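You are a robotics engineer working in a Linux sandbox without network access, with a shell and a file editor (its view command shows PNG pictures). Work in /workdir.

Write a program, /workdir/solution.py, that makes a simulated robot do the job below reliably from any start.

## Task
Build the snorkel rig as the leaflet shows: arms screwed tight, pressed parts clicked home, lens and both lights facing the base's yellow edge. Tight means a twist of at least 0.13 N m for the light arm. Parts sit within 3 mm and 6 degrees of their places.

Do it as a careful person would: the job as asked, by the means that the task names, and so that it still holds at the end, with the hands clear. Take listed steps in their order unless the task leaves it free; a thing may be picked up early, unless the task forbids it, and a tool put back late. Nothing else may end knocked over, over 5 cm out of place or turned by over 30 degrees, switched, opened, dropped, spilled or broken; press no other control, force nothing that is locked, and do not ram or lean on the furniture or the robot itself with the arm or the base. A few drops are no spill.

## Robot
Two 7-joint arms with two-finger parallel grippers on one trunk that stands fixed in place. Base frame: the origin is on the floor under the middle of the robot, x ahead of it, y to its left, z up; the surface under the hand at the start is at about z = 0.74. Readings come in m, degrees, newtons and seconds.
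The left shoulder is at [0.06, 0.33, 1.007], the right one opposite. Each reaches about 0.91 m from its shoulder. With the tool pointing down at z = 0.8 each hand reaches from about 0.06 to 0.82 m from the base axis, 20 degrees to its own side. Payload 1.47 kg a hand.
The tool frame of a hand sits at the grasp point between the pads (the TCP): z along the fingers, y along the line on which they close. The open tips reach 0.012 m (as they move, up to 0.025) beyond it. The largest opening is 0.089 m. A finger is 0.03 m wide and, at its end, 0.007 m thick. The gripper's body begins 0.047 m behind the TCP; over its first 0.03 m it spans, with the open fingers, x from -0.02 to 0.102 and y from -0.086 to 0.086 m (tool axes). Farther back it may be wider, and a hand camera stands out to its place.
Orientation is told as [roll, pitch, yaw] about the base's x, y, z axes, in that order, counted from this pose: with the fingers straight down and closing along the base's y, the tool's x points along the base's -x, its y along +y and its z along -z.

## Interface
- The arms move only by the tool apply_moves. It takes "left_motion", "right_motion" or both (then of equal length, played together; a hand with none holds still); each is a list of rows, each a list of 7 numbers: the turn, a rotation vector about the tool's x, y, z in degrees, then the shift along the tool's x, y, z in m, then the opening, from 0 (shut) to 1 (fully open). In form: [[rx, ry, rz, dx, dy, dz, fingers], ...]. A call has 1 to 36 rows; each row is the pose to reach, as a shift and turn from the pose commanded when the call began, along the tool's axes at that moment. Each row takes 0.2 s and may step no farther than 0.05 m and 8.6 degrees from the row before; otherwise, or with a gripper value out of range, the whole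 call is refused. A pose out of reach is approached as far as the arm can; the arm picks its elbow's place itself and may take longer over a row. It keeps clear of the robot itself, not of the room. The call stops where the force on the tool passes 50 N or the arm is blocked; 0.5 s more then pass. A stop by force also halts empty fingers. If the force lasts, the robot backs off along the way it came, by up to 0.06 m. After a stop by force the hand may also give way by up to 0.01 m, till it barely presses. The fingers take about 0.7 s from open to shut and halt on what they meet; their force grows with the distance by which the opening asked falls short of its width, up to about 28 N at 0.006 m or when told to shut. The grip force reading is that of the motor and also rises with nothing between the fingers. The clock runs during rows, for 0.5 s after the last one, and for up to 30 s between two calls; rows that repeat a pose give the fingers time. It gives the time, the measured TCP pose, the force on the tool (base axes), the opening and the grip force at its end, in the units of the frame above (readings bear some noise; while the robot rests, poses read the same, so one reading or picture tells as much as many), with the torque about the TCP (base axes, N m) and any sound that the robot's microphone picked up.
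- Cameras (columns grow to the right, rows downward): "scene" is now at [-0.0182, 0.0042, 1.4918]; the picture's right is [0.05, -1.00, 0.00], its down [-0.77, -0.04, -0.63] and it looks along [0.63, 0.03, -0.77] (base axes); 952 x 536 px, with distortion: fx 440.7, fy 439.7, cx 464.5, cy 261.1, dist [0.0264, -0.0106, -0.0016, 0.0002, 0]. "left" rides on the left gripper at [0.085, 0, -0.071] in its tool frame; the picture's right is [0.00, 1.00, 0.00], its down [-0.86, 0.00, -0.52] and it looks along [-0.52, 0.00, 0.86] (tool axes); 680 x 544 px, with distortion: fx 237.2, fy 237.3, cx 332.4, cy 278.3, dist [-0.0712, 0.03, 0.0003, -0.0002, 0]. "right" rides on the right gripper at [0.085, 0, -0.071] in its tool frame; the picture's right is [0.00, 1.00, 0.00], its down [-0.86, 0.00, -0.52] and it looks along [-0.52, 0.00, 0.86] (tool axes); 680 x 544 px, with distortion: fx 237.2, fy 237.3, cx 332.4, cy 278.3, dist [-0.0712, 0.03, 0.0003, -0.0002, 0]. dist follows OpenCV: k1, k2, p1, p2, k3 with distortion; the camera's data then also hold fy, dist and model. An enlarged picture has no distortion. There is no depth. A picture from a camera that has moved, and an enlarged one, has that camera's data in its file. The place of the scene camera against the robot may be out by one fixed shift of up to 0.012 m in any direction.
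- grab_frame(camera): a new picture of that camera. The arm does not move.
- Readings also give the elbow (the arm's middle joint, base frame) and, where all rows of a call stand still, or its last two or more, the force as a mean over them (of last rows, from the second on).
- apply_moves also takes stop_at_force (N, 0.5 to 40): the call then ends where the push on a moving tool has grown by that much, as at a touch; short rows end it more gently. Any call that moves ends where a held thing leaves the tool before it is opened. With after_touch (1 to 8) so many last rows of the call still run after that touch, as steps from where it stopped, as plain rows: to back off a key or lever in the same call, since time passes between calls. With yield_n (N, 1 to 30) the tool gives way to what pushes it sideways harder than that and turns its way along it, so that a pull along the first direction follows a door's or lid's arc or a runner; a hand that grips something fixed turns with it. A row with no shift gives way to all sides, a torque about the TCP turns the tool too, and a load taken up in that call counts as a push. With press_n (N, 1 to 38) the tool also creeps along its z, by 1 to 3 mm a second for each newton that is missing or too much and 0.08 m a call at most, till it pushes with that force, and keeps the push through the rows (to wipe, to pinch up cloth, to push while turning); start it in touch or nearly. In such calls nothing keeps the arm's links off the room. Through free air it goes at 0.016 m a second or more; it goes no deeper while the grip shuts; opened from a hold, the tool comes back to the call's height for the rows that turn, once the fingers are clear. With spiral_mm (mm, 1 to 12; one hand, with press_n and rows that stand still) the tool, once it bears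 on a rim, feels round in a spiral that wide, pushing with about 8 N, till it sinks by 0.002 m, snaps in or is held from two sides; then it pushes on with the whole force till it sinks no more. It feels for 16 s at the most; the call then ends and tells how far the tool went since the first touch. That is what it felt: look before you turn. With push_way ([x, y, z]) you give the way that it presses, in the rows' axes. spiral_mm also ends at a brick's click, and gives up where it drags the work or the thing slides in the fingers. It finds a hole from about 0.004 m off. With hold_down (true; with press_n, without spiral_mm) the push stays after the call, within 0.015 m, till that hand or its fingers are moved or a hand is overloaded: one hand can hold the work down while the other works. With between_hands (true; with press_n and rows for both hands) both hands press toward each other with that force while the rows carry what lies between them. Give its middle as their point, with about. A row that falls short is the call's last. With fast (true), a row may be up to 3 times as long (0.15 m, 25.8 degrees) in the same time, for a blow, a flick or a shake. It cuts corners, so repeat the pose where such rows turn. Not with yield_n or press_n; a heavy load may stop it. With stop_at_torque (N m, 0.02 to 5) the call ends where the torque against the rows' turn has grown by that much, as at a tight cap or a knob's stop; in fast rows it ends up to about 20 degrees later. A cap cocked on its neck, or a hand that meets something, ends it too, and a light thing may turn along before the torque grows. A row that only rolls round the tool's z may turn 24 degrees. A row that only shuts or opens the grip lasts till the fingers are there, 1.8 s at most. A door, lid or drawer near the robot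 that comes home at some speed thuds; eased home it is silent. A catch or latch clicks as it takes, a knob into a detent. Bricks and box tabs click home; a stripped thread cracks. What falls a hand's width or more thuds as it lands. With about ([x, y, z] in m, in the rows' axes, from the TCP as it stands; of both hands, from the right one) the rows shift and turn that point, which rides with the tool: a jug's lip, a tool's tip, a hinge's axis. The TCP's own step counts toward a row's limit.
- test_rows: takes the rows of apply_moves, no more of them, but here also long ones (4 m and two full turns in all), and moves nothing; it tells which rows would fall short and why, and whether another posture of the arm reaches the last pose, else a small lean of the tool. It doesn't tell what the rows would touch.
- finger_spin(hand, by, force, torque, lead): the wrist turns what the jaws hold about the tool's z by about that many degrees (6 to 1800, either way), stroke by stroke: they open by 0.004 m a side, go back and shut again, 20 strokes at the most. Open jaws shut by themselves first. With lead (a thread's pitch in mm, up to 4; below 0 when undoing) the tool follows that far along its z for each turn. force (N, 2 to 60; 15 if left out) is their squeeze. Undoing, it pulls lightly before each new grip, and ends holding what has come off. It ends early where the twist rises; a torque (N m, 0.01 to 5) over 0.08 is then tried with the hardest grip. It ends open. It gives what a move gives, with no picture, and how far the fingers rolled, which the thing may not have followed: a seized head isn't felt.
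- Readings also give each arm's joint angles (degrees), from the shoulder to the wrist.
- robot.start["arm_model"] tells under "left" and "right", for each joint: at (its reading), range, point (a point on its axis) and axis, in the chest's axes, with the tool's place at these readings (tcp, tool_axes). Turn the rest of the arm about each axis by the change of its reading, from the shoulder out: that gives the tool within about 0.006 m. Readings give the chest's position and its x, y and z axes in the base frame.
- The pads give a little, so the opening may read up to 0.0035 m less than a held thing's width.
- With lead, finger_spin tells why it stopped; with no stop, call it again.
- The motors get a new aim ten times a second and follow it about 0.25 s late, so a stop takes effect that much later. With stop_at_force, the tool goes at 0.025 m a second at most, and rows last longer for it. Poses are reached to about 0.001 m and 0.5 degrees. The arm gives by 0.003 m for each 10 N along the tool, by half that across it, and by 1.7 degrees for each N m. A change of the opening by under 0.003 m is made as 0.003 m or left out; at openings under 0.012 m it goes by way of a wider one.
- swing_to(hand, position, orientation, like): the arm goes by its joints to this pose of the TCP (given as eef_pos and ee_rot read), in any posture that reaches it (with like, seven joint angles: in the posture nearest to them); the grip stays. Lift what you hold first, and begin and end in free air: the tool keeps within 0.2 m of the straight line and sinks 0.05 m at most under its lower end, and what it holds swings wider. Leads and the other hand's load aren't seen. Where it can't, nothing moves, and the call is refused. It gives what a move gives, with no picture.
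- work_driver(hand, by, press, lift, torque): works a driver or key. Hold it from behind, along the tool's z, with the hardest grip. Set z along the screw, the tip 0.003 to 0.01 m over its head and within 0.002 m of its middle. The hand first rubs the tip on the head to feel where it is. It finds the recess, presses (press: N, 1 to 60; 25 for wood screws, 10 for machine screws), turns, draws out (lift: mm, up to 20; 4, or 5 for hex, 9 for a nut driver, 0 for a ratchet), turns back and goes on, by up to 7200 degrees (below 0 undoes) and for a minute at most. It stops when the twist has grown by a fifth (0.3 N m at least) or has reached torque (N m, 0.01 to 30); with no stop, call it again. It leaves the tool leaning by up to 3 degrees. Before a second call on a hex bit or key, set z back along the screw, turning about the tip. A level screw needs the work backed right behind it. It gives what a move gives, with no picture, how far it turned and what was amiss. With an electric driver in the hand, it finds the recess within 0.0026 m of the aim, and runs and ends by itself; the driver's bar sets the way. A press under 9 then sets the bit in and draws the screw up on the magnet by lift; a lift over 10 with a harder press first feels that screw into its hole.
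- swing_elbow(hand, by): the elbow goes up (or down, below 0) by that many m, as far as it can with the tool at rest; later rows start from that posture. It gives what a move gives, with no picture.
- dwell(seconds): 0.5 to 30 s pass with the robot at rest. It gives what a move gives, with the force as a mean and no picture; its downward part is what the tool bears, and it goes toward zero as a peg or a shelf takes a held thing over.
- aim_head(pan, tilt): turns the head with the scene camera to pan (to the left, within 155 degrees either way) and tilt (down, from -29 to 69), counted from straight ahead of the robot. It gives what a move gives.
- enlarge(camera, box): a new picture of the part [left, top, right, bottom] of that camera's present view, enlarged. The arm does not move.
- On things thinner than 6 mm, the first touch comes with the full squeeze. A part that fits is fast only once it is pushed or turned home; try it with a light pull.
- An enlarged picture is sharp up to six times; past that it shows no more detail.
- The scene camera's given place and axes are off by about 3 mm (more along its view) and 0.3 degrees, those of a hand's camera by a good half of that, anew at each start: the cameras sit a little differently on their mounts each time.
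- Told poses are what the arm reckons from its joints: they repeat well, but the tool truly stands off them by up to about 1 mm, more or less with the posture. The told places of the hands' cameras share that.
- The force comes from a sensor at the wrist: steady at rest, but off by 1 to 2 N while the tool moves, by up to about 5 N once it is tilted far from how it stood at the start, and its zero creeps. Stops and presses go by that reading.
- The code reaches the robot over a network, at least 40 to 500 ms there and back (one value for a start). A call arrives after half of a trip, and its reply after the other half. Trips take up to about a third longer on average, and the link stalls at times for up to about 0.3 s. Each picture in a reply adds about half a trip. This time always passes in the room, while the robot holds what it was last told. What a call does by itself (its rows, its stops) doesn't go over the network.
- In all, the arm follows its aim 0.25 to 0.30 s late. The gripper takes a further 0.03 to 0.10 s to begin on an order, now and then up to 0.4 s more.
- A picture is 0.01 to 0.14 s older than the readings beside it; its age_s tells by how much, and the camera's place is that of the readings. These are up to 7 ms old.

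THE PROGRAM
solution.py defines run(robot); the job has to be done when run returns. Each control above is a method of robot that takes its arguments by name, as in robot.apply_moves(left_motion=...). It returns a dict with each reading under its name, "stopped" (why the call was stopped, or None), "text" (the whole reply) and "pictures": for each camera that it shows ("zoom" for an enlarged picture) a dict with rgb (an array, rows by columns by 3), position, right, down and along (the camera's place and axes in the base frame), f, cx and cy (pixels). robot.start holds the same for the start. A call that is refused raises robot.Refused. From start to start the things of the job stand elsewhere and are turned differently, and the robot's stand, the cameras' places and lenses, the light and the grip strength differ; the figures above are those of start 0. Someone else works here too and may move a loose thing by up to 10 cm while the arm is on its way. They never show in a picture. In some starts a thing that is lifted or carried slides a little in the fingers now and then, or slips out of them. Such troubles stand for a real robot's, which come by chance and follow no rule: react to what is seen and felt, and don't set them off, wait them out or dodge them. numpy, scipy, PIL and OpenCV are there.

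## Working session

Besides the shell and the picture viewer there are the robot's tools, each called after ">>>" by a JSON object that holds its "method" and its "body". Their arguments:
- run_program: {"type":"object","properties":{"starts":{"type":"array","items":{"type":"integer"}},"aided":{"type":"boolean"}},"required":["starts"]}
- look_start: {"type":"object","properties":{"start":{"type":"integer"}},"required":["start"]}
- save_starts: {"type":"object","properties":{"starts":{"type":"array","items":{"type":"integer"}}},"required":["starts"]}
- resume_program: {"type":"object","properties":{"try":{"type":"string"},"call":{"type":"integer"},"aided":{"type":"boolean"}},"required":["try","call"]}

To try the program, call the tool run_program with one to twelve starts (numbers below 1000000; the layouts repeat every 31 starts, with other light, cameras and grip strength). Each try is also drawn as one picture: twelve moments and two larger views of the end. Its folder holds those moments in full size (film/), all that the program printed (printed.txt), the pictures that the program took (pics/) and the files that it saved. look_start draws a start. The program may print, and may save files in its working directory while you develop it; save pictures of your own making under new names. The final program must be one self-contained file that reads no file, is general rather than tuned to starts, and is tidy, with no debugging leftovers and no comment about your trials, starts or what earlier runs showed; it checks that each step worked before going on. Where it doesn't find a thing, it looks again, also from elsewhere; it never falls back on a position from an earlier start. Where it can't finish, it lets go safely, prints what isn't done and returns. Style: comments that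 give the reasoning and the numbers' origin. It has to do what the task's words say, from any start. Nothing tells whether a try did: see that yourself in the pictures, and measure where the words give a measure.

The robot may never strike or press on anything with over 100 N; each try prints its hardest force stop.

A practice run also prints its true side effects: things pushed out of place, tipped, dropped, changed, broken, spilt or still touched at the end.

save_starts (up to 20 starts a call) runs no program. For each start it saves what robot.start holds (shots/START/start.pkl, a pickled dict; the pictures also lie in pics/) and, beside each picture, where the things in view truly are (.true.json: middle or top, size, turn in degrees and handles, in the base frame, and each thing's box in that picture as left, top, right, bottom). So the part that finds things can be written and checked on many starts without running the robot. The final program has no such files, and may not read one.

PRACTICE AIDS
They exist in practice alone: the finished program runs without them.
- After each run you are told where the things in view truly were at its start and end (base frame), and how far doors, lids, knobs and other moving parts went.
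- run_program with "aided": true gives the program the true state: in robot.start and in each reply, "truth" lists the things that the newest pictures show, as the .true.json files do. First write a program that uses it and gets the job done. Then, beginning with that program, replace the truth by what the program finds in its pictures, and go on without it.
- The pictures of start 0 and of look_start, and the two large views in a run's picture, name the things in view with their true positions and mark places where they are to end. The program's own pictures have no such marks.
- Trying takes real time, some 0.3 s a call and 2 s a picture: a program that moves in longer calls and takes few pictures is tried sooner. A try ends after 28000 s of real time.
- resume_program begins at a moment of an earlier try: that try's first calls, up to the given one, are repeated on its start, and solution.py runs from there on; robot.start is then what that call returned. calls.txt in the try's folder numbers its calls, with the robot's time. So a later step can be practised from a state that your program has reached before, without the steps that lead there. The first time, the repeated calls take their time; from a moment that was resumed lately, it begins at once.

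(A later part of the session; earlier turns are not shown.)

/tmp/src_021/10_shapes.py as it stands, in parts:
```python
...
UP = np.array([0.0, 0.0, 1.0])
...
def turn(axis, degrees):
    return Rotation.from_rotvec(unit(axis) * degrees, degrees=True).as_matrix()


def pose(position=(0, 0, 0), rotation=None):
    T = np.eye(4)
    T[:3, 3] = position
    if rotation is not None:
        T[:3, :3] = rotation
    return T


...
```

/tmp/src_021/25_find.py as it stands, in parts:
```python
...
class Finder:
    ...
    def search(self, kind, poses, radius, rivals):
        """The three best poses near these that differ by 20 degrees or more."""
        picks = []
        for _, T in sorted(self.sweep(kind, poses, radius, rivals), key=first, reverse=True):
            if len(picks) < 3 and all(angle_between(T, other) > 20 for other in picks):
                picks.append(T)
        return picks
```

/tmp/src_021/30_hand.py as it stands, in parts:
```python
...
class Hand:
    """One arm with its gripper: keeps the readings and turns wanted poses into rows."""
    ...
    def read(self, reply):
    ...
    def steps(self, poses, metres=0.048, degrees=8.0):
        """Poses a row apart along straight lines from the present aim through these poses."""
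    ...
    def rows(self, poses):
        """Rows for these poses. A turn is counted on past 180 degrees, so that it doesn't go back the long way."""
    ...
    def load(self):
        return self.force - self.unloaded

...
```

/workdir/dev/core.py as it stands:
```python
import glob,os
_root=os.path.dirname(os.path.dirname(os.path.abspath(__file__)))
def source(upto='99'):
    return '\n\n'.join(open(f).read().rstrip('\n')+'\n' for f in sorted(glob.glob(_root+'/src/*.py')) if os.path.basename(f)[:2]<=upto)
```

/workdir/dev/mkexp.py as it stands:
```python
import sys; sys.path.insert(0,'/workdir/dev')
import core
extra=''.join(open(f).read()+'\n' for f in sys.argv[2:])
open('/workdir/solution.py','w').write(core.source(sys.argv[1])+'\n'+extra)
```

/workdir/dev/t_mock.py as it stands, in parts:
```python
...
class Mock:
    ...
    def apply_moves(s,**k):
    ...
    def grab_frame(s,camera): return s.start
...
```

View /workdir/runs/021_start62/film.png

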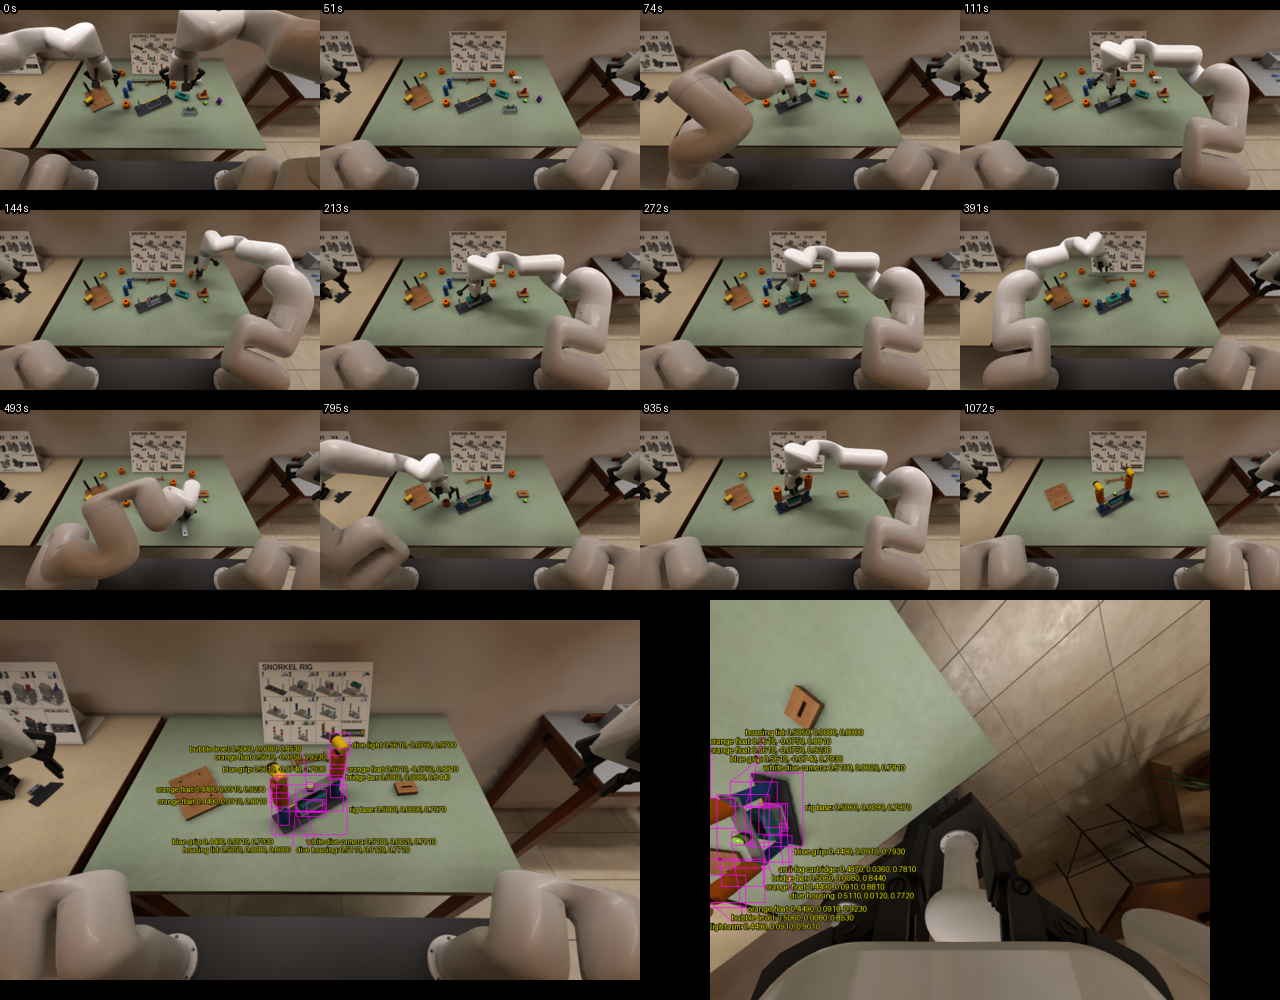

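```bash
cd /workdir; ls runs/021_start62; tail -50 runs/021_start62/calls.txt | cut -c1-260
```

```text
calls.txt
film
film.png
pics
printed.txt
solution.py
471 996.4 s apply_moves
472 1004.7 s apply_moves
473 1005.8 s apply_moves
474 1006.8 s apply_moves
475 1007.8 s apply_moves
476 1008.8 s apply_moves
477 1009.8 s apply_moves
478 1010.8 s apply_moves
479 1011.9 s apply_moves
480 1013.7 s apply_moves
481 1015.3 s apply_moves
482 1015.4 s enlarge
483 1019.8 s apply_moves
484 1019.9 s enlarge
485 1020.4 s enlarge
486 1020.5 s enlarge
487 1020.6 s enlarge
488 1020.7 s enlarge
489 1024.5 s apply_moves
490 1024.7 s test_rows
491 1027.9 s apply_moves
492 1027.9 s enlarge
493 1030.2 s apply_moves
494 1032.8 s apply_moves
495 1032.9 s enlarge
496 1034.0 s apply_moves
497 1035.8 s apply_moves
498 1038.0 s apply_moves
499 1038.3 s test_rows
500 1042.5 s apply_moves
501 1042.6 s enlarge
502 1042.7 s enlarge
503 1042.8 s enlarge
504 1047.5 s apply_moves
505 1049.1 s apply_moves
506 1050.1 s apply_moves
507 1051.7 s apply_moves
508 1055.7 s apply_moves
509 1056.8 s apply_moves
510 1057.8 s apply_moves
511 1058.8 s apply_moves
512 1059.8 s apply_moves
513 1060.8 s apply_moves
514 1061.8 s apply_moves
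515 1062.8 s apply_moves
516 1063.9 s apply_moves
517 1065.7 s apply_moves
518 1067.3 s apply_moves
519 1067.4 s enlarge
520 1071.5 s apply_moves
```

```bash
cd /workdir; dev/mk; sed -n 80,140p dev/trace.py | cut -c1-260
```

```text
def _a_sight(s,c,r,e,hand,seat):
    if e: return
    vs,th,nom,(T,met)=_S['fit']; rc=seat.receiver.thing if seat.receiver else s.bench.base
    say('LOW mouth' if met<.45 else 'mouth',rc.kind.name,fd(T,nom,seat.zone(s.bench)[0].mean(0)),f'met{met:.2f}',*[_draw(v,[(rc.kind.shape,T),(hand.held.kind.shape,hand.aim@hand.hold)]+s.bench.bodies(rc),'mouth_'+seat.kind.name) for v in vs])
    _case('sight_'+seat.kind.name,s.bench,hand,_S['wide'],zone=seat.zone(s.bench),receiver=s.bench.things.index(rc))
def _a_verify(s,c,r,e,hand,thing,seat,felt=False):
    k=thing.kind; sc,T,v,ins=_S['sc'][0]; vs=_S['fit'][0]
    if len(vs)>1: say('LOW second look',np.round([x[0] for x in _S['sc']],2),_draw(vs[0],[(k.shape,T)],'ver2_'+k.name))
    if thing.loose is not None: T=thing.loose
    say('verify' if seat.thing and sc>.5 else 'LOW verify',k.name,'seated' if seat.thing else 'loose' if thing.loose is not None else 'absent',fd(inverse(s.bench.base.pose)@T,seat.place,carry(seat.place,k.shape.middle)),np.round([sc,max(x[0] for x in _S['sc'])
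    _case('ver_'+k.name,s.bench,hand,[v],index=s.bench.things.index(thing),T=T)
def _a_route(s,c,r,e,bench,hands,thing,seat,holder=None,*a):
    L=_S.get('links')
    if holder and s.found and len(L)==1: return
    say('route' if s.found and len(L)==2 and seat else 'ROUTE',thing.kind.name,'held' if holder else '',f'{_tm.process_time()-c:.1f}s',' '.join(f"{hands[h].name[0]}{lean_of(s.poses[p]@s.tools[g]@pose(rotation=HANGING)):.0f}({s.cost[p,h,g]:.1f})d{1e3*s.firmness
def _a_seek(s,c,r,e,finder,things,rounds):
    if not things or _S.get('pin'): return
    out=[]
    for t,b in zip(things,c[1]):
        sc=finder.rating(t.kind,t.pose,s.bodies(t)) if t.pose is not None else 0
        if len(things)<8 or sc<.65: out.append(f"{t.kind.name}:{sc:.2f}"+('' if len(things)>=8 or t.pose is None else ' kept' if t.pose is b else f' {fp(t.pose)}'+('' if b is None else f' moved{distance(b,t.pose)*1e3:.0f}')+' '+_truth_err(t.kind,t.pose)))
    say('SEEK','far' if rounds is FROM_AFAR else 'near',f'{_tm.process_time()-c[0]:.0f}s',*out,_draw(finder.view,s.bodies(),'survey'))
    _case('survey',s,None,[finder.view],missing=[s.things.index(t) for t in things])
def _tool(T): _S['tool']=T
def _set(k,v): _S[k]=v
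_wrap(Builder,'study',lambda s,t:say('STUDY',t.kind.name))
_wrap(Builder,'note_strays',None,lambda s,*a:s.bench.strays and say('strays',[(len(p),mm(p.mean(0)).round().tolist()) for p in s.bench.strays[:5]]))
_wrap(Builder,'examine',lambda s,h,*a:_set('hand',h))
_wrap(Bench,'pin_down',lambda s,f,t,*a:(_set('pin',1),_reset(t.pose))[1],lambda *a:(_set('pin',0),_a_pin(*a)))
_wrap(Builder,'measure_hold',lambda s,h,*a:_reset(h.hold),_a_hold)
_wrap(Builder,'locate_rig',lambda s,*a:_reset(s.bench.base.pose),_a_rig)
_wrap(Builder,'sight',None,_a_sight)
_wrap(Builder,'verify',lambda *a:_reset(),_a_verify)
_wrap(Builder,'drive',lambda s,h,seat,level:_tool(pose((*h.aim[:2,3],level),h.aim[:3,:3])),lambda s,c,r,e,*a:(_tool(None),r is False and say('STUCK')))
_wrap(Builder,'let_go',lambda *a:_tool(None))
_wrap(Builder,'hunt',lambda s,t,*a:say('HUNT',t.kind.name))
_wrap(Builder,'fill',lambda s,seat:say('=====',seat.kind.name,mm(seat.place[:3,3]),f'cpu{_tm.process_time():.0f}'),lambda s,c,r,e,seat:(_tool(None),e and say('TROUBLE',e)))
_wrap(Builder,'travel',lambda s,*a:_S['t'],lambda s,c,r,e,h,goal,*a:say('go' if r else 'NOGO',h.name[0],ft(goal),f"{_S['t']-c:.0f}s",'' if r else f"q{h.joints.round().astype(int)} at {ft(h.pose)} {e or ''}"))
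_wrap(Hand,'reaches',None,lambda s,c,r,e,*a:r or say('UNREACH',_S.get('text','')[:300]))
_wrap(Hand,'follow',None,lambda s,c,r,e,poses:r is False and say('SHORT',s.name[0],ft(s.pose),'for',ft(poses[-1]),s.joints.round().astype(int)))
_wrap(Hand,'swing_home',lambda s:(s.joints,_S['t']),lambda s,c,r,e:say('swing',s.name[0],c[0].round().astype(int),s.joints.round().astype(int),f"{_S['t']-c[1]:.0f}s",e or ''))
_wrap(Builder,'set_up',None,lambda s,c,r,e:say('set up',e or '',f"met{max(_S['mets'][-81:]):.2f}",*[t.kind.name+_truth_err(t.kind,t.pose)[3:].split(']')[0] for t in s.bench.placed() if _truth_err(t.kind,t.pose)]))
_wrap(Route,'chain',None,lambda s,c,r,e,*a:_set('links',r))
_wrap(Route,'__init__',lambda *a:_tm.process_time(),_a_route)
_wrap(Bench,'seek',lambda s,f,things,*a:(_tm.process_time(),[t.pose for t in things]),_a_seek)
_wrap(HandCamera,'calibrate',lambda s:s.on_tool,lambda s,c,r,e,*a:say('mount',s.name,fd(s.on_tool,c),round(r,2)))
def _fk(m,q):
    T=pose((0,0,1.007)); pts=[]
    for p,ax,at,a in zip(np.array(m['point']),np.array(m['axis']),m['at'],q):
        pts.append(carry(T,p)); R=turn(ax,a-at); T=T@pose(p-R@p,R)
    return np.array(pts)
def _near(s,c,r,e,*a):
    b=_S['b']
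    if b is None or b.bench.rim is None or b.bench.base.pose is None or distance(s.pose,s.home)<.03: return
    P=_fk(b.robot.start['arm_model'][s.name] if 'arm_model' in b.robot.start else None,s.joints); W=P[4]; miss=np.linalg.norm(s.wrists(s.pose)-W,axis=1).min()
    cl=b.bench.cloud(); way=P[3]-W; t=np.clip((cl-W)@way/(way@way),0,1)[:,None]; gap=np.linalg.norm(cl-W-t*way,axis=1).min()
    key=(round(miss*100),round(gap*100))
    if (miss>.03 or gap<.078) and key!=_S.get('key'): _S['key']=key; say('NEAR',s.name[0],f'wrist off {miss*1e3:.0f} gap {gap*1e3:.0f}',ft(s.pose),s.joints.round().astype(int))
_wrap(Hand,'follow',None,_near)
_wrap(Builder,'build',lambda s:_set('b',s))
_wrap(Builder,'park',None,None)
```

>>> {"method": "run_program", "body": {"starts": [62], "aided": true}}

```text
start 62: the program ran to its end; ended at 1142 s after 553 calls; force stops 0; side effects: none; picture: runs/022_start62/film.png
truly, at the start (base frame, m): rig base middle [0.515, 0.019, 0.797], turned 117.0 degrees; white dive camera middle [0.713, -0.299, 0.766], turned -94.0 degrees; anti-fog cartridge middle [0.53, -0.419, 0.766], turned -72.0 degrees; dive filter middle [0.588, -0.327, 0.78], turned -84.0 degrees; bridge bar middle [0.748, 0.084, 0.762], turned -91.0 degrees; blue grip middle [0.589, 0.212, 0.782], turned 148.0 degrees; orange float middle [0.819, 0.281, 0.761], turned -144.0 degrees; orange float middle [0.501, 0.199, 0.761], turned -146.0 degrees; blue grip middle [0.657, 0.194, 0.782], turned 114.0 degrees; orange float middle [0.782, -0.279, 0.761], turned -116.0 degrees; orange float middle [0.683, -0.124, 0.761], turned -26.0 degrees; dive housing middle [0.454, -0.212, 0.761], turned 91.0 degrees; housing lid middle [0.585, -0.181, 0.753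], turned 65.0 degrees; bubble level middle [0.528, -0.33, 0.748], turned -180.0 degrees; light arm middle [0.613, 0.476, 0.809], turned -56.0 degrees; dive light middle [0.528, 0.452, 0.767], turned -121.0 degrees
truly, at the end (base frame, m): rig base middle [0.515, 0.017, 0.797], turned 116.0 degrees; white dive camera middle [0.517, 0.01, 0.781], turned 116.0 degrees; dive filter middle [0.541, 0.021, 0.788], turned 116.0 degrees; bridge bar middle [0.513, 0.017, 0.844], turned 116.0 degrees; blue grip middle [0.469, 0.106, 0.793], turned 130.0 degrees; orange float middle [0.469, 0.106, 0.923], turned -178.0 degrees; orange float middle [0.47, 0.107, 0.881], turned -135.0 degrees; blue grip middle [0.557, -0.073, 0.793], turned 91.0 degrees; orange float middle [0.558, -0.073, 0.923], turned -97.0 degrees; orange float middle [0.558, -0.073, 0.881], turned -14.0 degrees; dive housing middle [0.52, 0.019, 0.772], turned 116.0 degrees; housing lid middle [0.514, 0.017, 0.8], turned 116.0 degrees; bubble level middle [0.513, 0.017, 0.853], turned -138.0 degrees; light arm middle [0.47, 0.106, 0.901], turned -120.0 degrees; dive light middle [0.558, -0.073, 0.97], turned 116.0 degrees; light arm middle [0.558, -0.073, 0.901], turned -121.0 degrees
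The snorkel rig is built.
```

```bash
cd /workdir; W=190 dev/lg 022_start62 | sed -n '/===== light/,$p'; sed -n 455,472p runs/021_start62/calls.txt; ls runs/021_start62/pics | tail -22
```

```text
1023c475 ===== light [-100 0 207.5] cpu227
1027c477 route light 0.1s l35(2.3)d22w62 l40(3.0)d22w62
1032c481 go l [477 449 867]y-164l[0 0] 5s 
1032c482 inspect light l [516 433.7 762.4]y-120.6l79.5 d[6.1 -4.4 -0.7]r[-2.3 4.6 3.9] 0.9 n1 err[-0.5 0.7 -0.5]t80/79 #112
1032c482 route light 0.2s l39(2.5)d16w62 l40(3.1)d16w62
1041c485 go l [555 501 827]y60l[-34 20] 8s 
1041c486 inspect light l [515.9 433.7 762.3]y-120.4l79.1 d[-0.1 0 0 ]r[0.3 -0.2 0 ] 0.89 n2 err[-0.6 0.7 -0.5]t80/79 #113
1045c489 inspect light l d[-0.1 0 0 ]r[0.1 0.2 0 ] 0.9 n3 err[-0.6 0.7 -0.5]t80/79 #114
1061c496 go l [585 -76 1021]y-64l[-36 -18] 10s 
1061c499 hold light w61.9 d[0.1 0 0.1]r[0 0 -0.1] [0.95] err[-0.2 0.4 2 ]y0t1/0 #115
1061c499 rig d[0.8 0.9 0.8]r[-0.1 0 0.4] met0.78/7 err[-0.7 0.8 1.1]y0t0/0 #116
1061c499 mouth arm d[0.1 -0.7 -0.2]r[0 0 0] met0.81 #117
1066c501 apply l d[0.5 -0.1 7.3] F[0.2, 0.7, -2.0] Tz-0.07 w61.9 FORCE 
1067c502 apply l d[0.5 -0.1 7.4] F[0.3, 0.8, -2.1] Tz-0.08 w61.9 
1068c503 apply l d[0.5 -0.4 0.4] F[-0.6, 2.2, 2.0] Tz-0.08 w61.9 
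1070c504 apply l d[0.5 -0.4 0.3] F[-1.0, 2.8, 3.7] Tz-0.09 w61.9 
1071c505 apply l d[0.5 -0.4 0.3] F[-1.8, 3.5, 5.2] Tz-0.08 w61.9 
1072c506 apply l d[0.4 -0.4 0.2] F[-3.3, 5.1, 9.7] Tz-0.1 w61.9 
1073c507 apply l d[0.3 -0.4 0.1] F[-3.4, 6.0, 14.1] Tz-0.09 w61.9 
1074c508 apply l d[0.3 -0.8 -0.3] F[-3.9, 6.6, 17.9] Tz-0.12 w61.9 
1075c509 apply l d[0.3 -0.8 -1.2] F[-4.1, 6.3, 20.3] Tz-0.12 w61.9 {'heard': 'snap'}
1076c510 apply l d[-0.3 0.3 -1.3] F[2.7, -0.6, 10.2] Tz-0.11 w61.9 
1079c513 verify light seated d[-0.1 0.5 -1.6]r[0.1 0.2 0.4] [0.93 0.93 1 ] err[-0.3 0.2 -0.1]y1t0/0 #118
1079c513 ===== light [100 0 207.5] cpu233
1084c516 route light 0.1s l39(1.4)d16w62 l40(2.9)d16w62
1089c519 go l [742 386 816]y-121l[33 -21] 5s 
1089c520 inspect light l [787.3 447.3 751.3]y60.6l80.0 d[4.9 -5.3 0.1]r[0.9 -0.1 0.9] 0.94 n1 #119
1094c523 inspect light l d[-0.3 -0.2 0.9]r[0.1 0.1 0.7] 0.83 n2 #120
1108c529 go l [480 85 1021]y-64l[-36 -18] 6s 
1108c532 SLID hold light w61.9 d[2.7 -0.8 3.5]r[-0.7 0 -0.4] [0.55 0.8 ] #121
1108c532 rig d[-0.4 1.3 -1.5]r[0.3 0 -0.5] met0.71/7 err[-0.6 1.3 -0.4]y-0t0/0 #122
1108c532 mouth arm d[0 -0.5 -0.1]r[0 0 0] met0.80 #123
1112c534 go l [481 86 1025]y-65l[-36 -17] 4s 
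1112c537 hold light w61.9 d[0 0 0]r[-0.1 0 -0.1] [0.81 0.81] #124
1112c537 rig d[-0.9 0.4 0.4]r[0.1 0.2 0.1] met0.70/7 err[-1.4 1.7 0 ]y-0t0/0 #125
1112c537 mouth arm d[-0.1 -0.5 0 ]r[0 0 0] met0.81 #126
1119c539 apply l d[0.7 -0.2 10.8] F[0.3, 0.5, 0.3] Tz-0.07 w61.9 FORCE 
1120c540 apply l d[0.7 -0.2 10.8] F[0.2, 0.9, 0.0] Tz-0.07 w61.9 
1122c541 apply l d[0.6 0 10.7] F[0.2, 1.4, 0.6] Tz-0.07 w61.9 FORCE 
1128c542 apply l {'press_n': 5, 'spiral_mm': 3} d[-1.2 3.7 1.2] F[0.3, 0.8, 0.4] Tz-0.03 w61.9 it sank and bears again, or is held from two sides
1129c543 apply l d[-1.2 3.7 1 ] F[-1.4, 1.0, 5.2] Tz-0.04 w61.9 
1130c544 apply l d[-1.2 3.8 0.9] F[-2.1, 1.2, 6.8] Tz-0.05 w61.9 
1131c545 apply l d[-1.4 3.8 0.8] F[-0.4, 0.9, 6.1] Tz-0.03 w61.9 
1132c546 apply l d[-1.2 3.7 0.7] F[-4.1, 4.0, 11.7] Tz-0.09 w61.9 
1133c547 apply l d[-1.3 3.8 0.5] F[-4.2, 4.5, 14.5] Tz-0.08 w61.9 
1134c548 apply l d[-1.5 3.5 -0.6] F[-5.3, 3.8, 18.7] Tz-0.1 w61.9 {'heard': 'snap'}
1135c549 apply l d[-1.8 3.4 -0.6] F[3.3, -2.2, 9.6] Tz-0.09 w61.9 
1138c552 verify light seated d[-1.3 0.5 0.4]r[-0.6 -0.1 2.5] [0.82 0.82 1 ] #127
1142c553 END cpu245
455 967.2 s apply_moves
456 969.9 s apply_moves
457 969.9 s enlarge
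458 971.4 s apply_moves
459 973.1 s apply_moves
460 975.4 s apply_moves
461 977.5 s test_rows
462 985.3 s apply_moves
463 987.5 s apply_moves
464 987.5 s enlarge
465 987.6 s enlarge
466 987.7 s enlarge
467 991.2 s apply_moves
468 992.2 s apply_moves
469 993.8 s apply_moves
470 994.9 s apply_moves
471 996.4 s apply_moves
472 1004.7 s apply_moves
533_zoom.json
533_zoom.png
534_zoom.json
534_zoom.png
535_zoom.json
535_zoom.png
536_zoom.json
536_zoom.png
537_zoom.json
537_zoom.png
541_zoom.json
541_zoom.png
544_zoom.json
544_zoom.png
551_zoom.json
551_zoom.png
552_zoom.json
552_zoom.png
553_zoom.json
553_zoom.png
569_zoom.json
569_zoom.png
```

```bash
cd /workdir/runs/021_start62; ls pics | grep png | tail -24 | tr '\n' ' '; cat pics/569_zoom.json | head -c 700; ls film
```

```text
469_zoom.png 475_zoom.png 476_zoom.png 477_zoom.png 492_zoom.png 494_zoom.png 498_zoom.png 502_zoom.png 505_zoom.png 513_zoom.png 514_zoom.png 515_zoom.png 531_zoom.png 533_zoom.png 534_zoom.png 535_zoom.png 536_zoom.png 537_zoom.png 541_zoom.png 544_zoom.png 551_zoom.png 552_zoom.png 553_zoom.png 569_zoom.png {"position": [0.3572, 0.2219, 1.0165], "right": [0.8229, 0.5682, -0.002], "down": [0.1778, -0.2541, 0.9506], "along": [0.5396, -0.7827, -0.3101], "f": 1173.2, "cx": 336.8, "cy": 211.3, "age_s": 0.05}00_0s.png
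01_51s.png
02_74s.png
03_111s.png
04_144s.png
05_213s.png
06_272s.png
07_391s.png
08_493s.png
09_795s.png
10_935s.png
11_1072s.png
```

```bash
cd /workdir/runs/021_start62; python3 - <<'EOF'
from PIL import Image, ImageDraw
ns=[513,514,515,531,533,535,551,552,553,569]
W,H=340,272
m=Image.new('RGB',(W*4,H*3))
for i,n in enumerate(ns):
    im=Image.open(f'pics/{n}_zoom.png').convert('RGB'); im.thumbnail((W,H)); ImageDraw.Draw(im).text((3,3),str(n),fill=(255,255,0)); m.paste(im,(W*(i%4),H*(i//4)))
m.save('/workdir/pics/m.png')
EOF
```

```text
(no output)
```

View /workdir/pics/m.png

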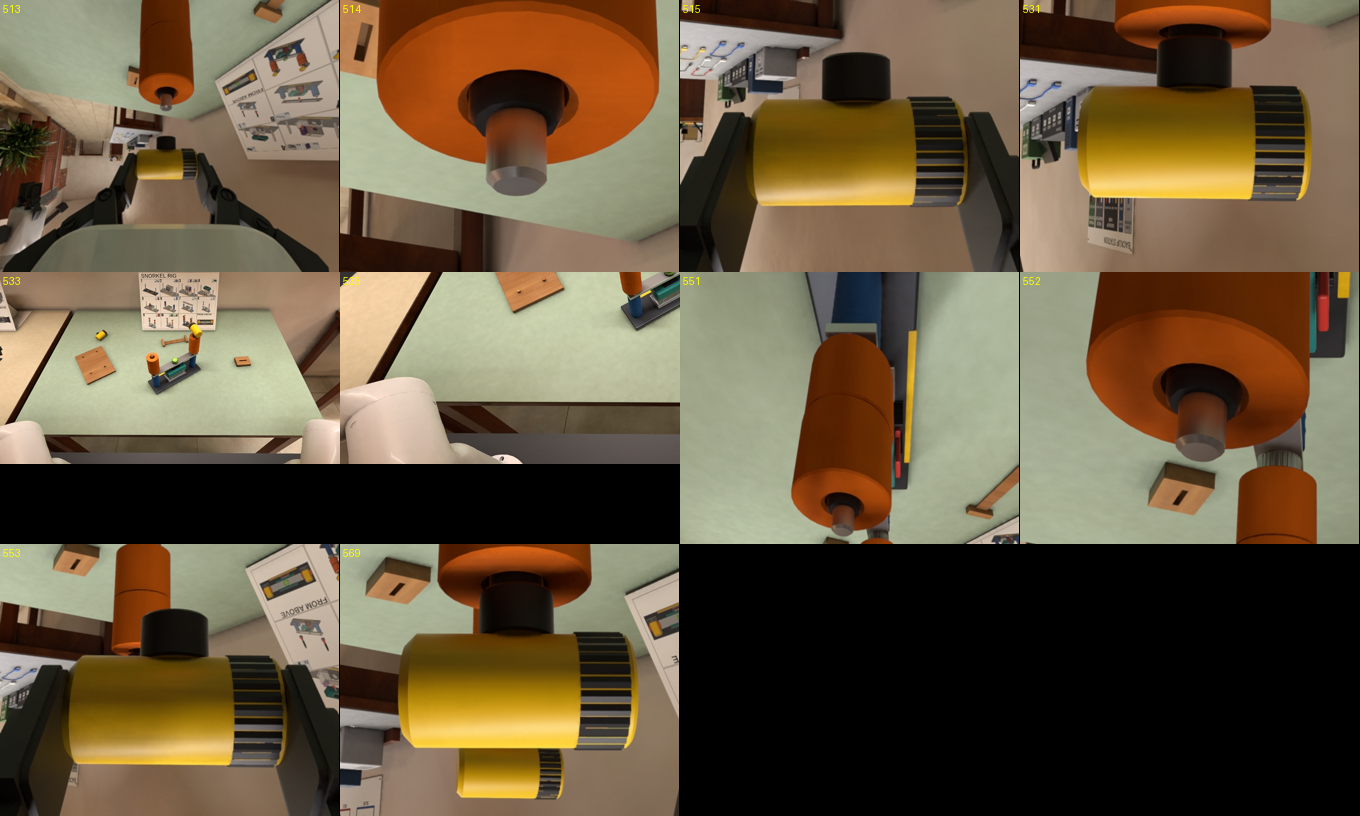

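```bash
cd /workdir; python3 - <<'EOF'
import glob,re,collections
tot=collections.Counter(); sp=collections.defaultdict(list)
for f in sorted(glob.glob('runs/01[6-9]*/log.txt')+glob.glob('runs/02*/log.txt')):
    kind=None; go=None
    for l in open(f):
        m=re.search(r'===== (\w+)',l)
        if m: kind=m[1]
        if re.search(r'\] go ',l): go=l.split('] go ')[1].split(' ',1)[1].strip()
        if re.search(r'\] (LOW )?mouth ',l): tot[kind]+=1; last=go
        if 'spiral_mm' in l:
            d=re.search(r"d\[([^\]]*)\]",l)[1].split()
            sp[kind].append((f[5:-8],d,last))
for k in tot: print(k,tot[k],len(sp[k]))
for x in sp['light']: print(x)
EOF
```

```text
housing 37 7
cartridge 35 9
camera 28 2
lid 31 4
filter 29 16
grip 50 0
bar 24 0
arm 47 1
float 88 0
level 21 11
light 51 5
('016_start1', ['-0.9', '4.3', '4.5'], '[ 547 -145 1025]y88l[33 -1] 8s')
('016_start34', ['2.9', '0.6', '1.7'], '[ 384  165 1023]y1l[  1 -34] 6s')
('016_start38', ['1.', '2.4', '0.4'], '[ 644  278 1025]y77l[32 -7] 5s')
('019_start9', ['-1.5', '1.4', '0.9'], '[ 379 -222 1014]y172l[ -7 -50] 5s')
('022_start62', ['-1.2', '3.7', '1.2'], '[ 481   86 1025]y-65l[-36 -17] 4s')
```

```bash
cd /workdir; sed -n 508,512p runs/022_start62/calls.txt; cat > dev/x_twist.py <<'EOF'
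def run(robot):
    h=Hand(robot,'left'); h.fingers=0.0; h.aim=h.pose
    def show(tag):
        r=robot.grab_frame(camera='scene'); 
        print(tag,[(t['name'][-5:],np.round(t['centre'],3).tolist(),t['yaw'],t['tilt']) for t in r['truth'] if t['name'] in('rig base','dive light','light arm')])
    show('start'); T0=h.aim; c=np.array([.5575,-.073,.97])
    for a in (3,6,10,15,5,-5,-15):
        goal=pose(c,turn(UP,a))@pose(-c)@T0
        st=h.steps([goal],degrees=1.5); r=h.read(robot.apply_moves(left_motion=h.rows([*st,goal,goal]))); h.aim=goal
        print(a,r['left_wrist_force'],r['left_wrist_torque'],r.get('heard'),r['stopped']); show('   ')
EOF
python3 dev/mkexp.py 99 dev/x_twist.py
```

```text
508 1073.6 s apply_moves
509 1074.6 s apply_moves
510 1075.6 s apply_moves
511 1077.1 s apply_moves
512 1078.7 s apply_moves
```

>>> {"method": "resume_program", "body": {"try": "022_start62", "call": 510, "aided": true}}

```text
start 62: the program crashed; ended at 1076 s after 0 calls; force stops 0; side effects: rig light is still touched; picture: runs/023_start62/film.png
truly, at the start (base frame, m): rig base middle [0.515, 0.019, 0.797], turned 117.0 degrees; white dive camera middle [0.713, -0.299, 0.766], turned -94.0 degrees; anti-fog cartridge middle [0.53, -0.419, 0.766], turned -72.0 degrees; dive filter middle [0.588, -0.327, 0.78], turned -84.0 degrees; bridge bar middle [0.748, 0.084, 0.762], turned -91.0 degrees; blue grip middle [0.589, 0.212, 0.782], turned 148.0 degrees; orange float middle [0.819, 0.281, 0.761], turned -144.0 degrees; orange float middle [0.501, 0.199, 0.761], turned -146.0 degrees; blue grip middle [0.657, 0.194, 0.782], turned 114.0 degrees; orange float middle [0.782, -0.279, 0.761], turned -116.0 degrees; orange float middle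 [0.683, -0.124, 0.761], turned -26.0 degrees; dive housing middle [0.454, -0.212, 0.761], turned 91.0 degrees; housing lid middle [0.585, -0.181, 0.753], turned 65.0 degrees; bubble level middle [0.528, -0.33, 0.748], turned -180.0 degrees; light arm middle [0.613, 0.476, 0.809], turned -56.0 degrees; dive light middle [0.528, 0.452, 0.767], turned -121.0 degrees
truly, at the end (base frame, m): rig base middle [0.515, 0.017, 0.797], turned 116.0 degrees; white dive camera middle [0.517, 0.01, 0.781], turned 116.0 degrees; dive filter middle [0.541, 0.021, 0.788], turned 116.0 degrees; bridge bar middle [0.513, 0.017, 0.844], turned 116.0 degrees; blue grip middle [0.469, 0.106, 0.793], turned 130.0 degrees; orange float middle [0.47, 0.106, 0.923], turned -178.0 degrees; orange float middle [0.47, 0.107, 0.881], turned -135.0 degrees; blue grip middle [0.557, -0.073, 0.793], turned 91.0 degrees; orange float middle [0.558, -0.073, 0.923], turned -97.0 degrees; orange float middle [0.558, -0.073, 0.881], turned -14.0 degrees; dive housing middle [0.52, 0.019, 0.772], turned 116.0 degrees; housing lid middle [0.514, 0.017, 0.8], turned 116.0 degrees; bubble level middle [0.513, 0.017, 0.853], turned -138.0 degrees; light arm middle [0.47, 0.106, 0.901], turned -120.0 degrees; dive light middle [0.558, -0.073, 0.97], turned 116.0 degrees; light arm middle [0.558, -0.073, 0.901], turned -121.0 degrees
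Traceback (most recent call last):
  File "solution.py", line 2375, in run
    h=Hand(robot,'left'); h.fingers=0.0; h.aim=h.pose
  File "solution.py", line 1390, in __init__
    self.camera = HandCamera(self)
                  ~~~~~~~~~~^^^^^^
  File "solution.py", line 1316, in __init__
    super().__init__(hand.robot, hand.name, hand.robot.start["pictures"][hand.name])
                                            ~~~~~~~~~~~~~~~~~~~~~~~~~~~~^^^^^^^^^^^
KeyError: 'left'
```

```bash
cd /workdir; sed -i "s/    h=Hand(robot,'left');/    global HandCamera; HandCamera=lambda h:None\n    h=Hand(robot,'left');/" dev/x_twist.py; python3 dev/mkexp.py 99 dev/x_twist.py; cat src/29_camera.py
```

```text
# ----------------------------------------------------------------------------------------------
# The cameras
# ----------------------------------------------------------------------------------------------

class Camera:
    """What the head's and the hands' cameras have in common."""

    def __init__(self, robot, name, picture):
        self.robot, self.name = robot, name
        self.whole = View(picture)
        self.table_rgb = table_colour(self.whole)

    def frame(self):
        """The camera as it stands now, to tell what it would show."""
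        return self.whole

    def box(self, points):
        """The frame-shaped part of the picture that holds these points, for an enlargement of up to 5."""
        frame = self.frame()
        uv = np.clip(frame.project(points), 0, frame.size)
        half = np.clip((np.ptp(uv, axis=0) / frame.size).max(), 0.2, 1) * frame.size / 2
        middle = np.clip((uv.min(0) + uv.max(0)) / 2, half, frame.size - half)
        return np.r_[middle - half, middle + half]

    def enlarged(self, box):
        return self.robot.enlarge(camera=self.name, box=[int(round(b)) for b in box])["pictures"]["zoom"]

    def view(self, picture):
        frame = self.frame()
        return View(picture, frame.pose, frame.blockers)

    def look(self, points, margin=0.0):
        """An enlarged view of these points and so much round them."""
        return self.view(self.enlarged(self.box(np.vstack([points + way * margin for way in (X, Y, -X, -Y)]))))

    def finder(self, view, centre):
        """The maps of a close view. Their grain of 1.2 mm is about the width of the parts' finest walls."""
        return Finder(view, self.table_rgb, centre, 1.2 * MM)

    def panorama(self, points):
        """One view of these points at a finer grain than a single picture has, joined from four."""
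        box = self.box(points).reshape(2, 2)
        cuts, overlap = np.linspace(*box, 3), 0.03 * (box[1] - box[0])
        tiles = [[(cuts[i, 0], cuts[j, 1]) - overlap, (cuts[i + 1, 0], cuts[j + 1, 1]) + overlap]
                 for i in (0, 1) for j in (0, 1)]
        pictures = [self.enlarged(np.clip(tile, 0, self.whole.size).ravel()) for tile in tiles]
        f = np.mean([p["f"] for p in pictures])
        corners = np.array([(np.array(corner) - (p["cx"], p["cy"])) / p["f"]
                            for p in pictures for corner in ((0, 0), p["rgb"].shape[1::-1])]) * f
        centre, size = -corners.min(0), tuple(int(n) for n in np.ptp(corners, axis=0))
        rgb = np.zeros((*size[::-1], 3), np.uint8)
        for p in pictures:
            k = f / p["f"]
            warp = np.array([[k, 0, centre[0] - k * p["cx"]], [0, k, centre[1] - k * p["cy"]]])
            cv2.warpAffine(np.ascontiguousarray(p["rgb"]), warp, size, rgb, cv2.INTER_LINEAR, cv2.BORDER_TRANSPARENT)
        return self.view(dict(pictures[0], rgb=rgb, f=f, fy=f, cx=centre[0], cy=centre[1]))


class HandCamera(Camera):
    def __init__(self, hand):
        super().__init__(hand.robot, hand.name, hand.robot.start["pictures"][hand.name])
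        self.hand = hand
        # By the robot's description it looks inward by 31.15 degrees.
        self.on_tool = pose(HAND_EYE, turn(Y, -31.15) @ np.array([Y, -X, Z]).T)

    def frame(self, tool=None):
        tool = self.hand.aim if tool is None else tool
        return self.whole.place(tool @ self.on_tool, [(finger_shape(round(self.hand.opening / MM)), tool)])

    def calibrate(self):
        """Finds how the camera truly sits from its own open fingers, which is what it has to guide.

        The spreads are those told for a hand camera's mount: 0.17 degrees, most shift along its view.
        A finger's edges lie 2.5 mm apart, so the fit is begun at that spacing, out to three spreads.
        """
        tool, fingers = self.hand.aim, finger_shape(round(self.hand.opening / MM))
        tips = fingers.rims[fingers.rims[:, 13] > 0, :3]
        views = [self.look(carry(tool, tips[side * tips[:, 1] > 0]), 0.005) for side in (-1, 1)]
        for view in views:
            view.blockers = []
        axes = views[0].pose[:3, :3]
        shifts = np.array([*itertools.product(range(-1, 2), range(-1, 2), range(-3, 4))]) @ axes.T * 2.5 * MM
        T, met = best_fit(views, [(fingers, tool)], shifts, stiffness(0.17, (1.5, 1.5, 2.5), axes), 3 * MM)
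        if met > 0.3:
            self.on_tool = inverse(T) @ tool @ self.on_tool
        return met
```

>>> {"method": "resume_program", "body": {"try": "022_start62", "call": 510, "aided": true}}

```text
start 62: the program ran to its end; ended at 1095 s after 15 calls; force stops 0; side effects: rig light is still touched; picture: runs/024_start62/film.png
truly, at the start (base frame, m): rig base middle [0.515, 0.019, 0.797], turned 117.0 degrees; white dive camera middle [0.713, -0.299, 0.766], turned -94.0 degrees; anti-fog cartridge middle [0.53, -0.419, 0.766], turned -72.0 degrees; dive filter middle [0.588, -0.327, 0.78], turned -84.0 degrees; bridge bar middle [0.748, 0.084, 0.762], turned -91.0 degrees; blue grip middle [0.589, 0.212, 0.782], turned 148.0 degrees; orange float middle [0.819, 0.281, 0.761], turned -144.0 degrees; orange float middle [0.501, 0.199, 0.761], turned -146.0 degrees; blue grip middle [0.657, 0.194, 0.782], turned 114.0 degrees; orange float middle [0.782, -0.279, 0.761], turned -116.0 degrees; orange float middle [0.683, -0.124, 0.761], turned -26.0 degrees; dive housing middle [0.454, -0.212, 0.761], turned 91.0 degrees; housing lid middle [0.585, -0.181, 0.753], turned 65.0 degrees; bubble level middle [0.528, -0.33, 0.748], turned -180.0 degrees; light arm middle [0.613, 0.476, 0.809], turned -56.0 degrees; dive light middle [0.528, 0.452, 0.767], turned -121.0 degrees
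truly, at the end (base frame, m): rig base middle [0.515, 0.017, 0.797], turned 116.0 degrees; white dive camera middle [0.517, 0.01, 0.781], turned 116.0 degrees; anti-fog cartridge middle [0.499, 0.046, 0.781], turned 116.0 degrees; bridge bar middle [0.513, 0.017, 0.844], turned 116.0 degrees; blue grip middle [0.469, 0.106, 0.793], turned 130.0 degrees; orange float middle [0.47, 0.106, 0.923], turned -178.0 degrees; orange float middle [0.47, 0.107, 0.881], turned -135.0 degrees; blue grip middle [0.557, -0.073, 0.793], turned 91.0 degrees; orange float middle [0.558, -0.073, 0.923], turned -111.0 degrees; orange float middle [0.558, -0.073, 0.881], turned -28.0 degrees; dive housing middle [0.52, 0.02, 0.772], turned 116.0 degrees; housing lid middle [0.514, 0.017, 0.8], turned 116.0 degrees; bubble level middle [0.513, 0.017, 0.853], turned -138.0 degrees; light arm middle [0.47, 0.106, 0.901], turned -120.0 degrees; dive light middle [0.558, -0.073, 0.97], turned 102.0 degrees; light arm middle [0.558, -0.073, 0.901], turned -135.0 degrees
start [(' base', [0.515, 0.017, 0.797], 116.0, 0), ('t arm', [0.47, 0.106, 0.901], -120.0, 0), ('light', [0.558, -0.073, 0.97], 116.0, 0), ('t arm', [0.558, -0.073, 0.901], -121.0, 0), ('light', [0.776, 0.428, 0.755], 60.0, 80)]
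3 [2.6, -0.2, 10.8] [-0.4, 0.06, -0.14] None None
    [(' base', [0.515, 0.017, 0.797], 116.0, 0), ('t arm', [0.47, 0.106, 0.901], -120.0, 0), ('light', [0.558, -0.073, 0.97], 119.0, 0), ('t arm', [0.558, -0.073, 0.901], -118.0, 0), ('light', [0.776, 0.428, 0.755], 60.0, 80)]
6 [1.0, 1.3, 11.0] [-0.48, -0.07, -0.19] None None
    [(' base', [0.515, 0.017, 0.797], 116.0, 0), ('t arm', [0.47, 0.106, 0.901], -120.0, 0), ('light', [0.558, -0.073, 0.97], 122.0, 0), ('t arm', [0.558, -0.073, 0.901], -115.0, 0), ('light', [0.776, 0.428, 0.755], 60.0, 80)]
10 [3.2, -1.6, 10.0] [-0.47, 0.12, -0.17] None None
    [(' base', [0.515, 0.017, 0.797], 116.0, 0), ('t arm', [0.47, 0.106, 0.901], -120.0, 0), ('light', [0.558, -0.073, 0.97], 126.0, 0), ('t arm', [0.558, -0.073, 0.901], -111.0, 0), ('light', [0.776, 0.428, 0.755], 60.0, 80)]
15 [3.1, -1.0, 9.6] [-0.47, 0.31, -0.18] None None
    [(' base', [0.515, 0.017, 0.797], 116.0, 0), ('t arm', [0.47, 0.106, 0.901], -120.0, 0), ('light', [0.557, -0.073, 0.97], 131.0, 0), ('t arm', [0.558, -0.073, 0.901], -106.0, 0)]
5 [1.7, -1.8, 10.5] [-0.48, 0.16, 0.06] None None
    [(' base', [0.515, 0.017, 0.797], 116.0, 0), ('t arm', [0.47, 0.106, 0.901], -120.0, 0), ('light', [0.558, -0.073, 0.97], 122.0, 0), ('t arm', [0.558, -0.073, 0.901], -115.0, 0), ('light', [0.776, 0.428, 0.755], 60.0, 80)]
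-5 [1.6, -1.9, 10.4] [-0.58, 0.14, 0.17] None None
    [(' base', [0.515, 0.017, 0.797], 116.0, 0), ('t arm', [0.47, 0.106, 0.901], -120.0, 0), ('light', [0.558, -0.073, 0.97], 112.0, 0), ('t arm', [0.558, -0.073, 0.901], -125.0, 0), ('light', [0.776, 0.428, 0.755], 60.0, 80)]
-15 [1.6, -2.8, 9.8] [-0.58, 0.08, 0.42] None None
    [(' base', [0.515, 0.017, 0.797], 116.0, 0), ('t arm', [0.47, 0.106, 0.901], -120.0, 0), ('light', [0.558, -0.073, 0.97], 102.0, 0), ('t arm', [0.558, -0.073, 0.901], -135.0, 0), ('light', [0.776, 0.428, 0.755], 60.0, 80)]
```

```bash
cd /workdir; grep -h "finge" runs/022_start62/log.txt runs/020_start3[69]/log.txt runs/020_start45/log.txt | cut -c1-330
```

```text
[657s c312]    finge l {'by': 1440, 'lead': np.float64(1.25), 'torque': 0.19} d[-2.4 -0.4  1.2] F[0.1, -0.4, 0.1] Tz0.02 w24.8  {'fingers rolled': 1090.0, 'strokes': 7}
[676s c313]    finge l {'by': 1440, 'lead': np.float64(1.25), 'torque': 0.19} d[-2.9  0.1  1.6] F[0.2, 0.1, 0.2] Tz0.02 w24.8 the twist at the wrist rose to the torque asked for {'fingers rolled': 1.0, 'strokes': 2}
[788s c347]    finge l {'by': 1440, 'lead': np.float64(1.25), 'torque': 0.19} d[-0.8  1.4  1.6] F[0.5, 0.1, 0.1] Tz0.02 w24.8  {'fingers rolled': 1100.0, 'strokes': 7}
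[807s c348]    finge l {'by': 1440, 'lead': np.float64(1.25), 'torque': 0.19} d[-0.6  1.6  1.8] F[0.4, -0.3, 0.2] Tz0.01 w24.8 the twist at the wrist rose to the torque asked for {'fingers rolled': 1.0, 'strokes': 2}
[631s c299]    finge l {'by': 1440, 'lead': np.float64(1.25), 'torque': 0.19} d[-0.2 -0.1 -0.4] F[-0.2, 0.5, 0.3] Tz-0.01 w24.9  {'fingers rolled': 1080.0, 'strokes': 7}
[650s c300]    finge l {'by': 1440, 'lead': np.float64(1.25), 'torque': 0.19} d[-0.1 -0.1 -0.4] F[-0.2, 0.4, 0.2] Tz-0.02 w24.9 the twist at the wrist rose to the torque asked for {'fingers rolled': 10.0, 'strokes': 2}
[786s c353]    finge l {'by': 1440, 'lead': np.float64(1.25), 'torque': 0.19} d[-0.4  1.  -0.4] F[-0.1, 0.5, 0.4] Tz-0.01 w24.9  {'fingers rolled': 1090.0, 'strokes': 7}
[806s c354]    finge l {'by': 1440, 'lead': np.float64(1.25), 'torque': 0.19} d[-0.3  0.9 -0.3] F[-0.1, 0.6, 0.4] Tz-0.01 w24.9 the twist at the wrist rose to the torque asked for {'fingers rolled': 1.0, 'strokes': 2}
[990s c470]    finge l {'by': 1440, 'lead': np.float64(1.25), 'torque': 0.19} d[ 0.9 -1.2 -0.5] F[-0.3, 0.0, 0.2] Tz0.0 w24.8  {'stops so far': '1, the hardest at 50 N', 'fingers rolled': 1050.0, 'strokes': 7}
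[1011s c471]    finge l {'by': 1440, 'lead': np.float64(1.25), 'torque': 0.19} d[-0.2 -1.3 -0.1] F[-0.8, 0.3, 0.3] Tz0.0 w24.8 the twist at the wrist rose to the torque asked for {'stops so far': '1, the hardest at 50 N', 'fingers rolled': 41.0, 'strokes': 2}
[1119s c496]    finge l {'by': 1440, 'lead': np.float64(1.25), 'torque': 0.19} d[-0.2  1.5 -0.4] F[-0.8, 0.0, 0.5] Tz0.0 w24.8 the twist at the wrist rose to the torque asked for {'stops so far': '1, the hardest at 50 N', 'fingers rolled': 1061.0, 'strokes': 8}
[792s c357]    finge l {'by': 1440, 'lead': np.float64(1.25), 'torque': 0.19} d[ 1.5  0.9 -0.3] F[0.4, 0.0, 0.7] Tz-0.01 w24.8  {'fingers rolled': 1080.0, 'strokes': 7}
[814s c358]    finge l {'by': 1440, 'lead': np.float64(1.25), 'torque': 0.19} d[ 1.5  0.4 -0.3] F[0.2, 0.1, 0.4] Tz0.0 w24.8 the twist at the wrist rose to the torque asked for {'fingers rolled': 31.0, 'strokes': 2}
[955s c404]    finge r {'by': 1440, 'lead': np.float64(1.25), 'torque': 0.19} d[ 0.9 -0.6  2.9] F[-0.7, 0.0, -0.3] Tz-0.01 w24.8  {'fingers rolled': 1090.0, 'strokes': 7}
[975s c405]    finge r {'by': 1440, 'lead': np.float64(1.25), 'torque': 0.19} d[ 1.  -0.5  2.4] F[-0.6, 0.0, -0.3] Tz0.0 w24.8 the twist at the wrist rose to the torque asked for {'fingers rolled': 1.0, 'strokes': 2}
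```

```bash
cd /workdir; cat > dev/t_armyaw.py <<'EOF'
import pickle,glob,sys,numpy as np
for run in sys.argv[1:]:
    out={}
    for f in sorted(glob.glob(f'{run}/cases/*.pkl')):
        tr=pickle.load(open(f,'rb'))['truth']; b=[t for t in tr if t['name']=='rig base']
        if not b: continue
        b=b[0]; c,s=np.cos(np.radians(b['yaw'])),np.sin(np.radians(b['yaw']))
        for t in tr:
            x=(t['centre'][0]-b['centre'][0])*c+(t['centre'][1]-b['centre'][1])*s
            if t['name']=='light arm' and abs(t['centre'][2]-.901)<.0015 and abs(abs(x)-.1)<.005 or t['name']=='dive light' and abs(t['centre'][2]-.97)<.0015 and abs(abs(x)-.1)<.005:
                L=out.setdefault((t['name'][-3:],int(np.sign(x))),[]); y=round((t['yaw']-b['yaw']+180)%360-180)
                if not L or L[-1][1]!=y: L.append((f.split('/')[-1][:3],y))
    print(run[5:],' | '.join(f"{k[0]}{k[1]:+d}: "+' '.join(f'{y}' for n,y in v) for k,v in sorted(out.items())))
EOF
python3 dev/t_armyaw.py runs/01[6-9]* runs/02[0-2]*
```

```text
016_start0 arm+1: 122 | ght-1: 1
016_start1 arm+1: -121 | ght-1: 0
016_start17 arm+1: -62 | ght-1: 0
016_start34 arm+1: 53 54 53 | ght+1: 0
016_start38 arm+1: -44 | ght-1: -3
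016_start44 arm+1: -102 | ght+1: 0
017_start10 arm+1: -122 -138
017_start11 
017_start12 
017_start2 arm+1: -58 | ght+1: 0
017_start3 arm+1: 53
017_start5 
017_start8 arm+1: -10 | ght+1: -1
017_start9 arm+1: 29 30 | ght+1: 0
018_start10 
018_start11 arm+1: -94 | ght-1: -1
018_start12 arm+1: -149 | ght-1: -2
018_start3 
018_start5 arm+1: 16 | ght-1: -1
019_start10 arm+1: 145 | ght-1: 2
019_start2 
019_start3 arm+1: 52 | ght+1: -1
019_start9 arm+1: 9 | ght+1: 0
020_start33 arm+1: -44
020_start35 arm+1: -67
020_start36 arm+1: 23 | ght-1: -1
020_start37 
020_start39 arm+1: -9 | ght+1: -1
020_start45 arm+1: 157 158 | ght+1: 0
021_start62 
021_start63 
022_start62 arm+1: 124 | ght-1: 0
```

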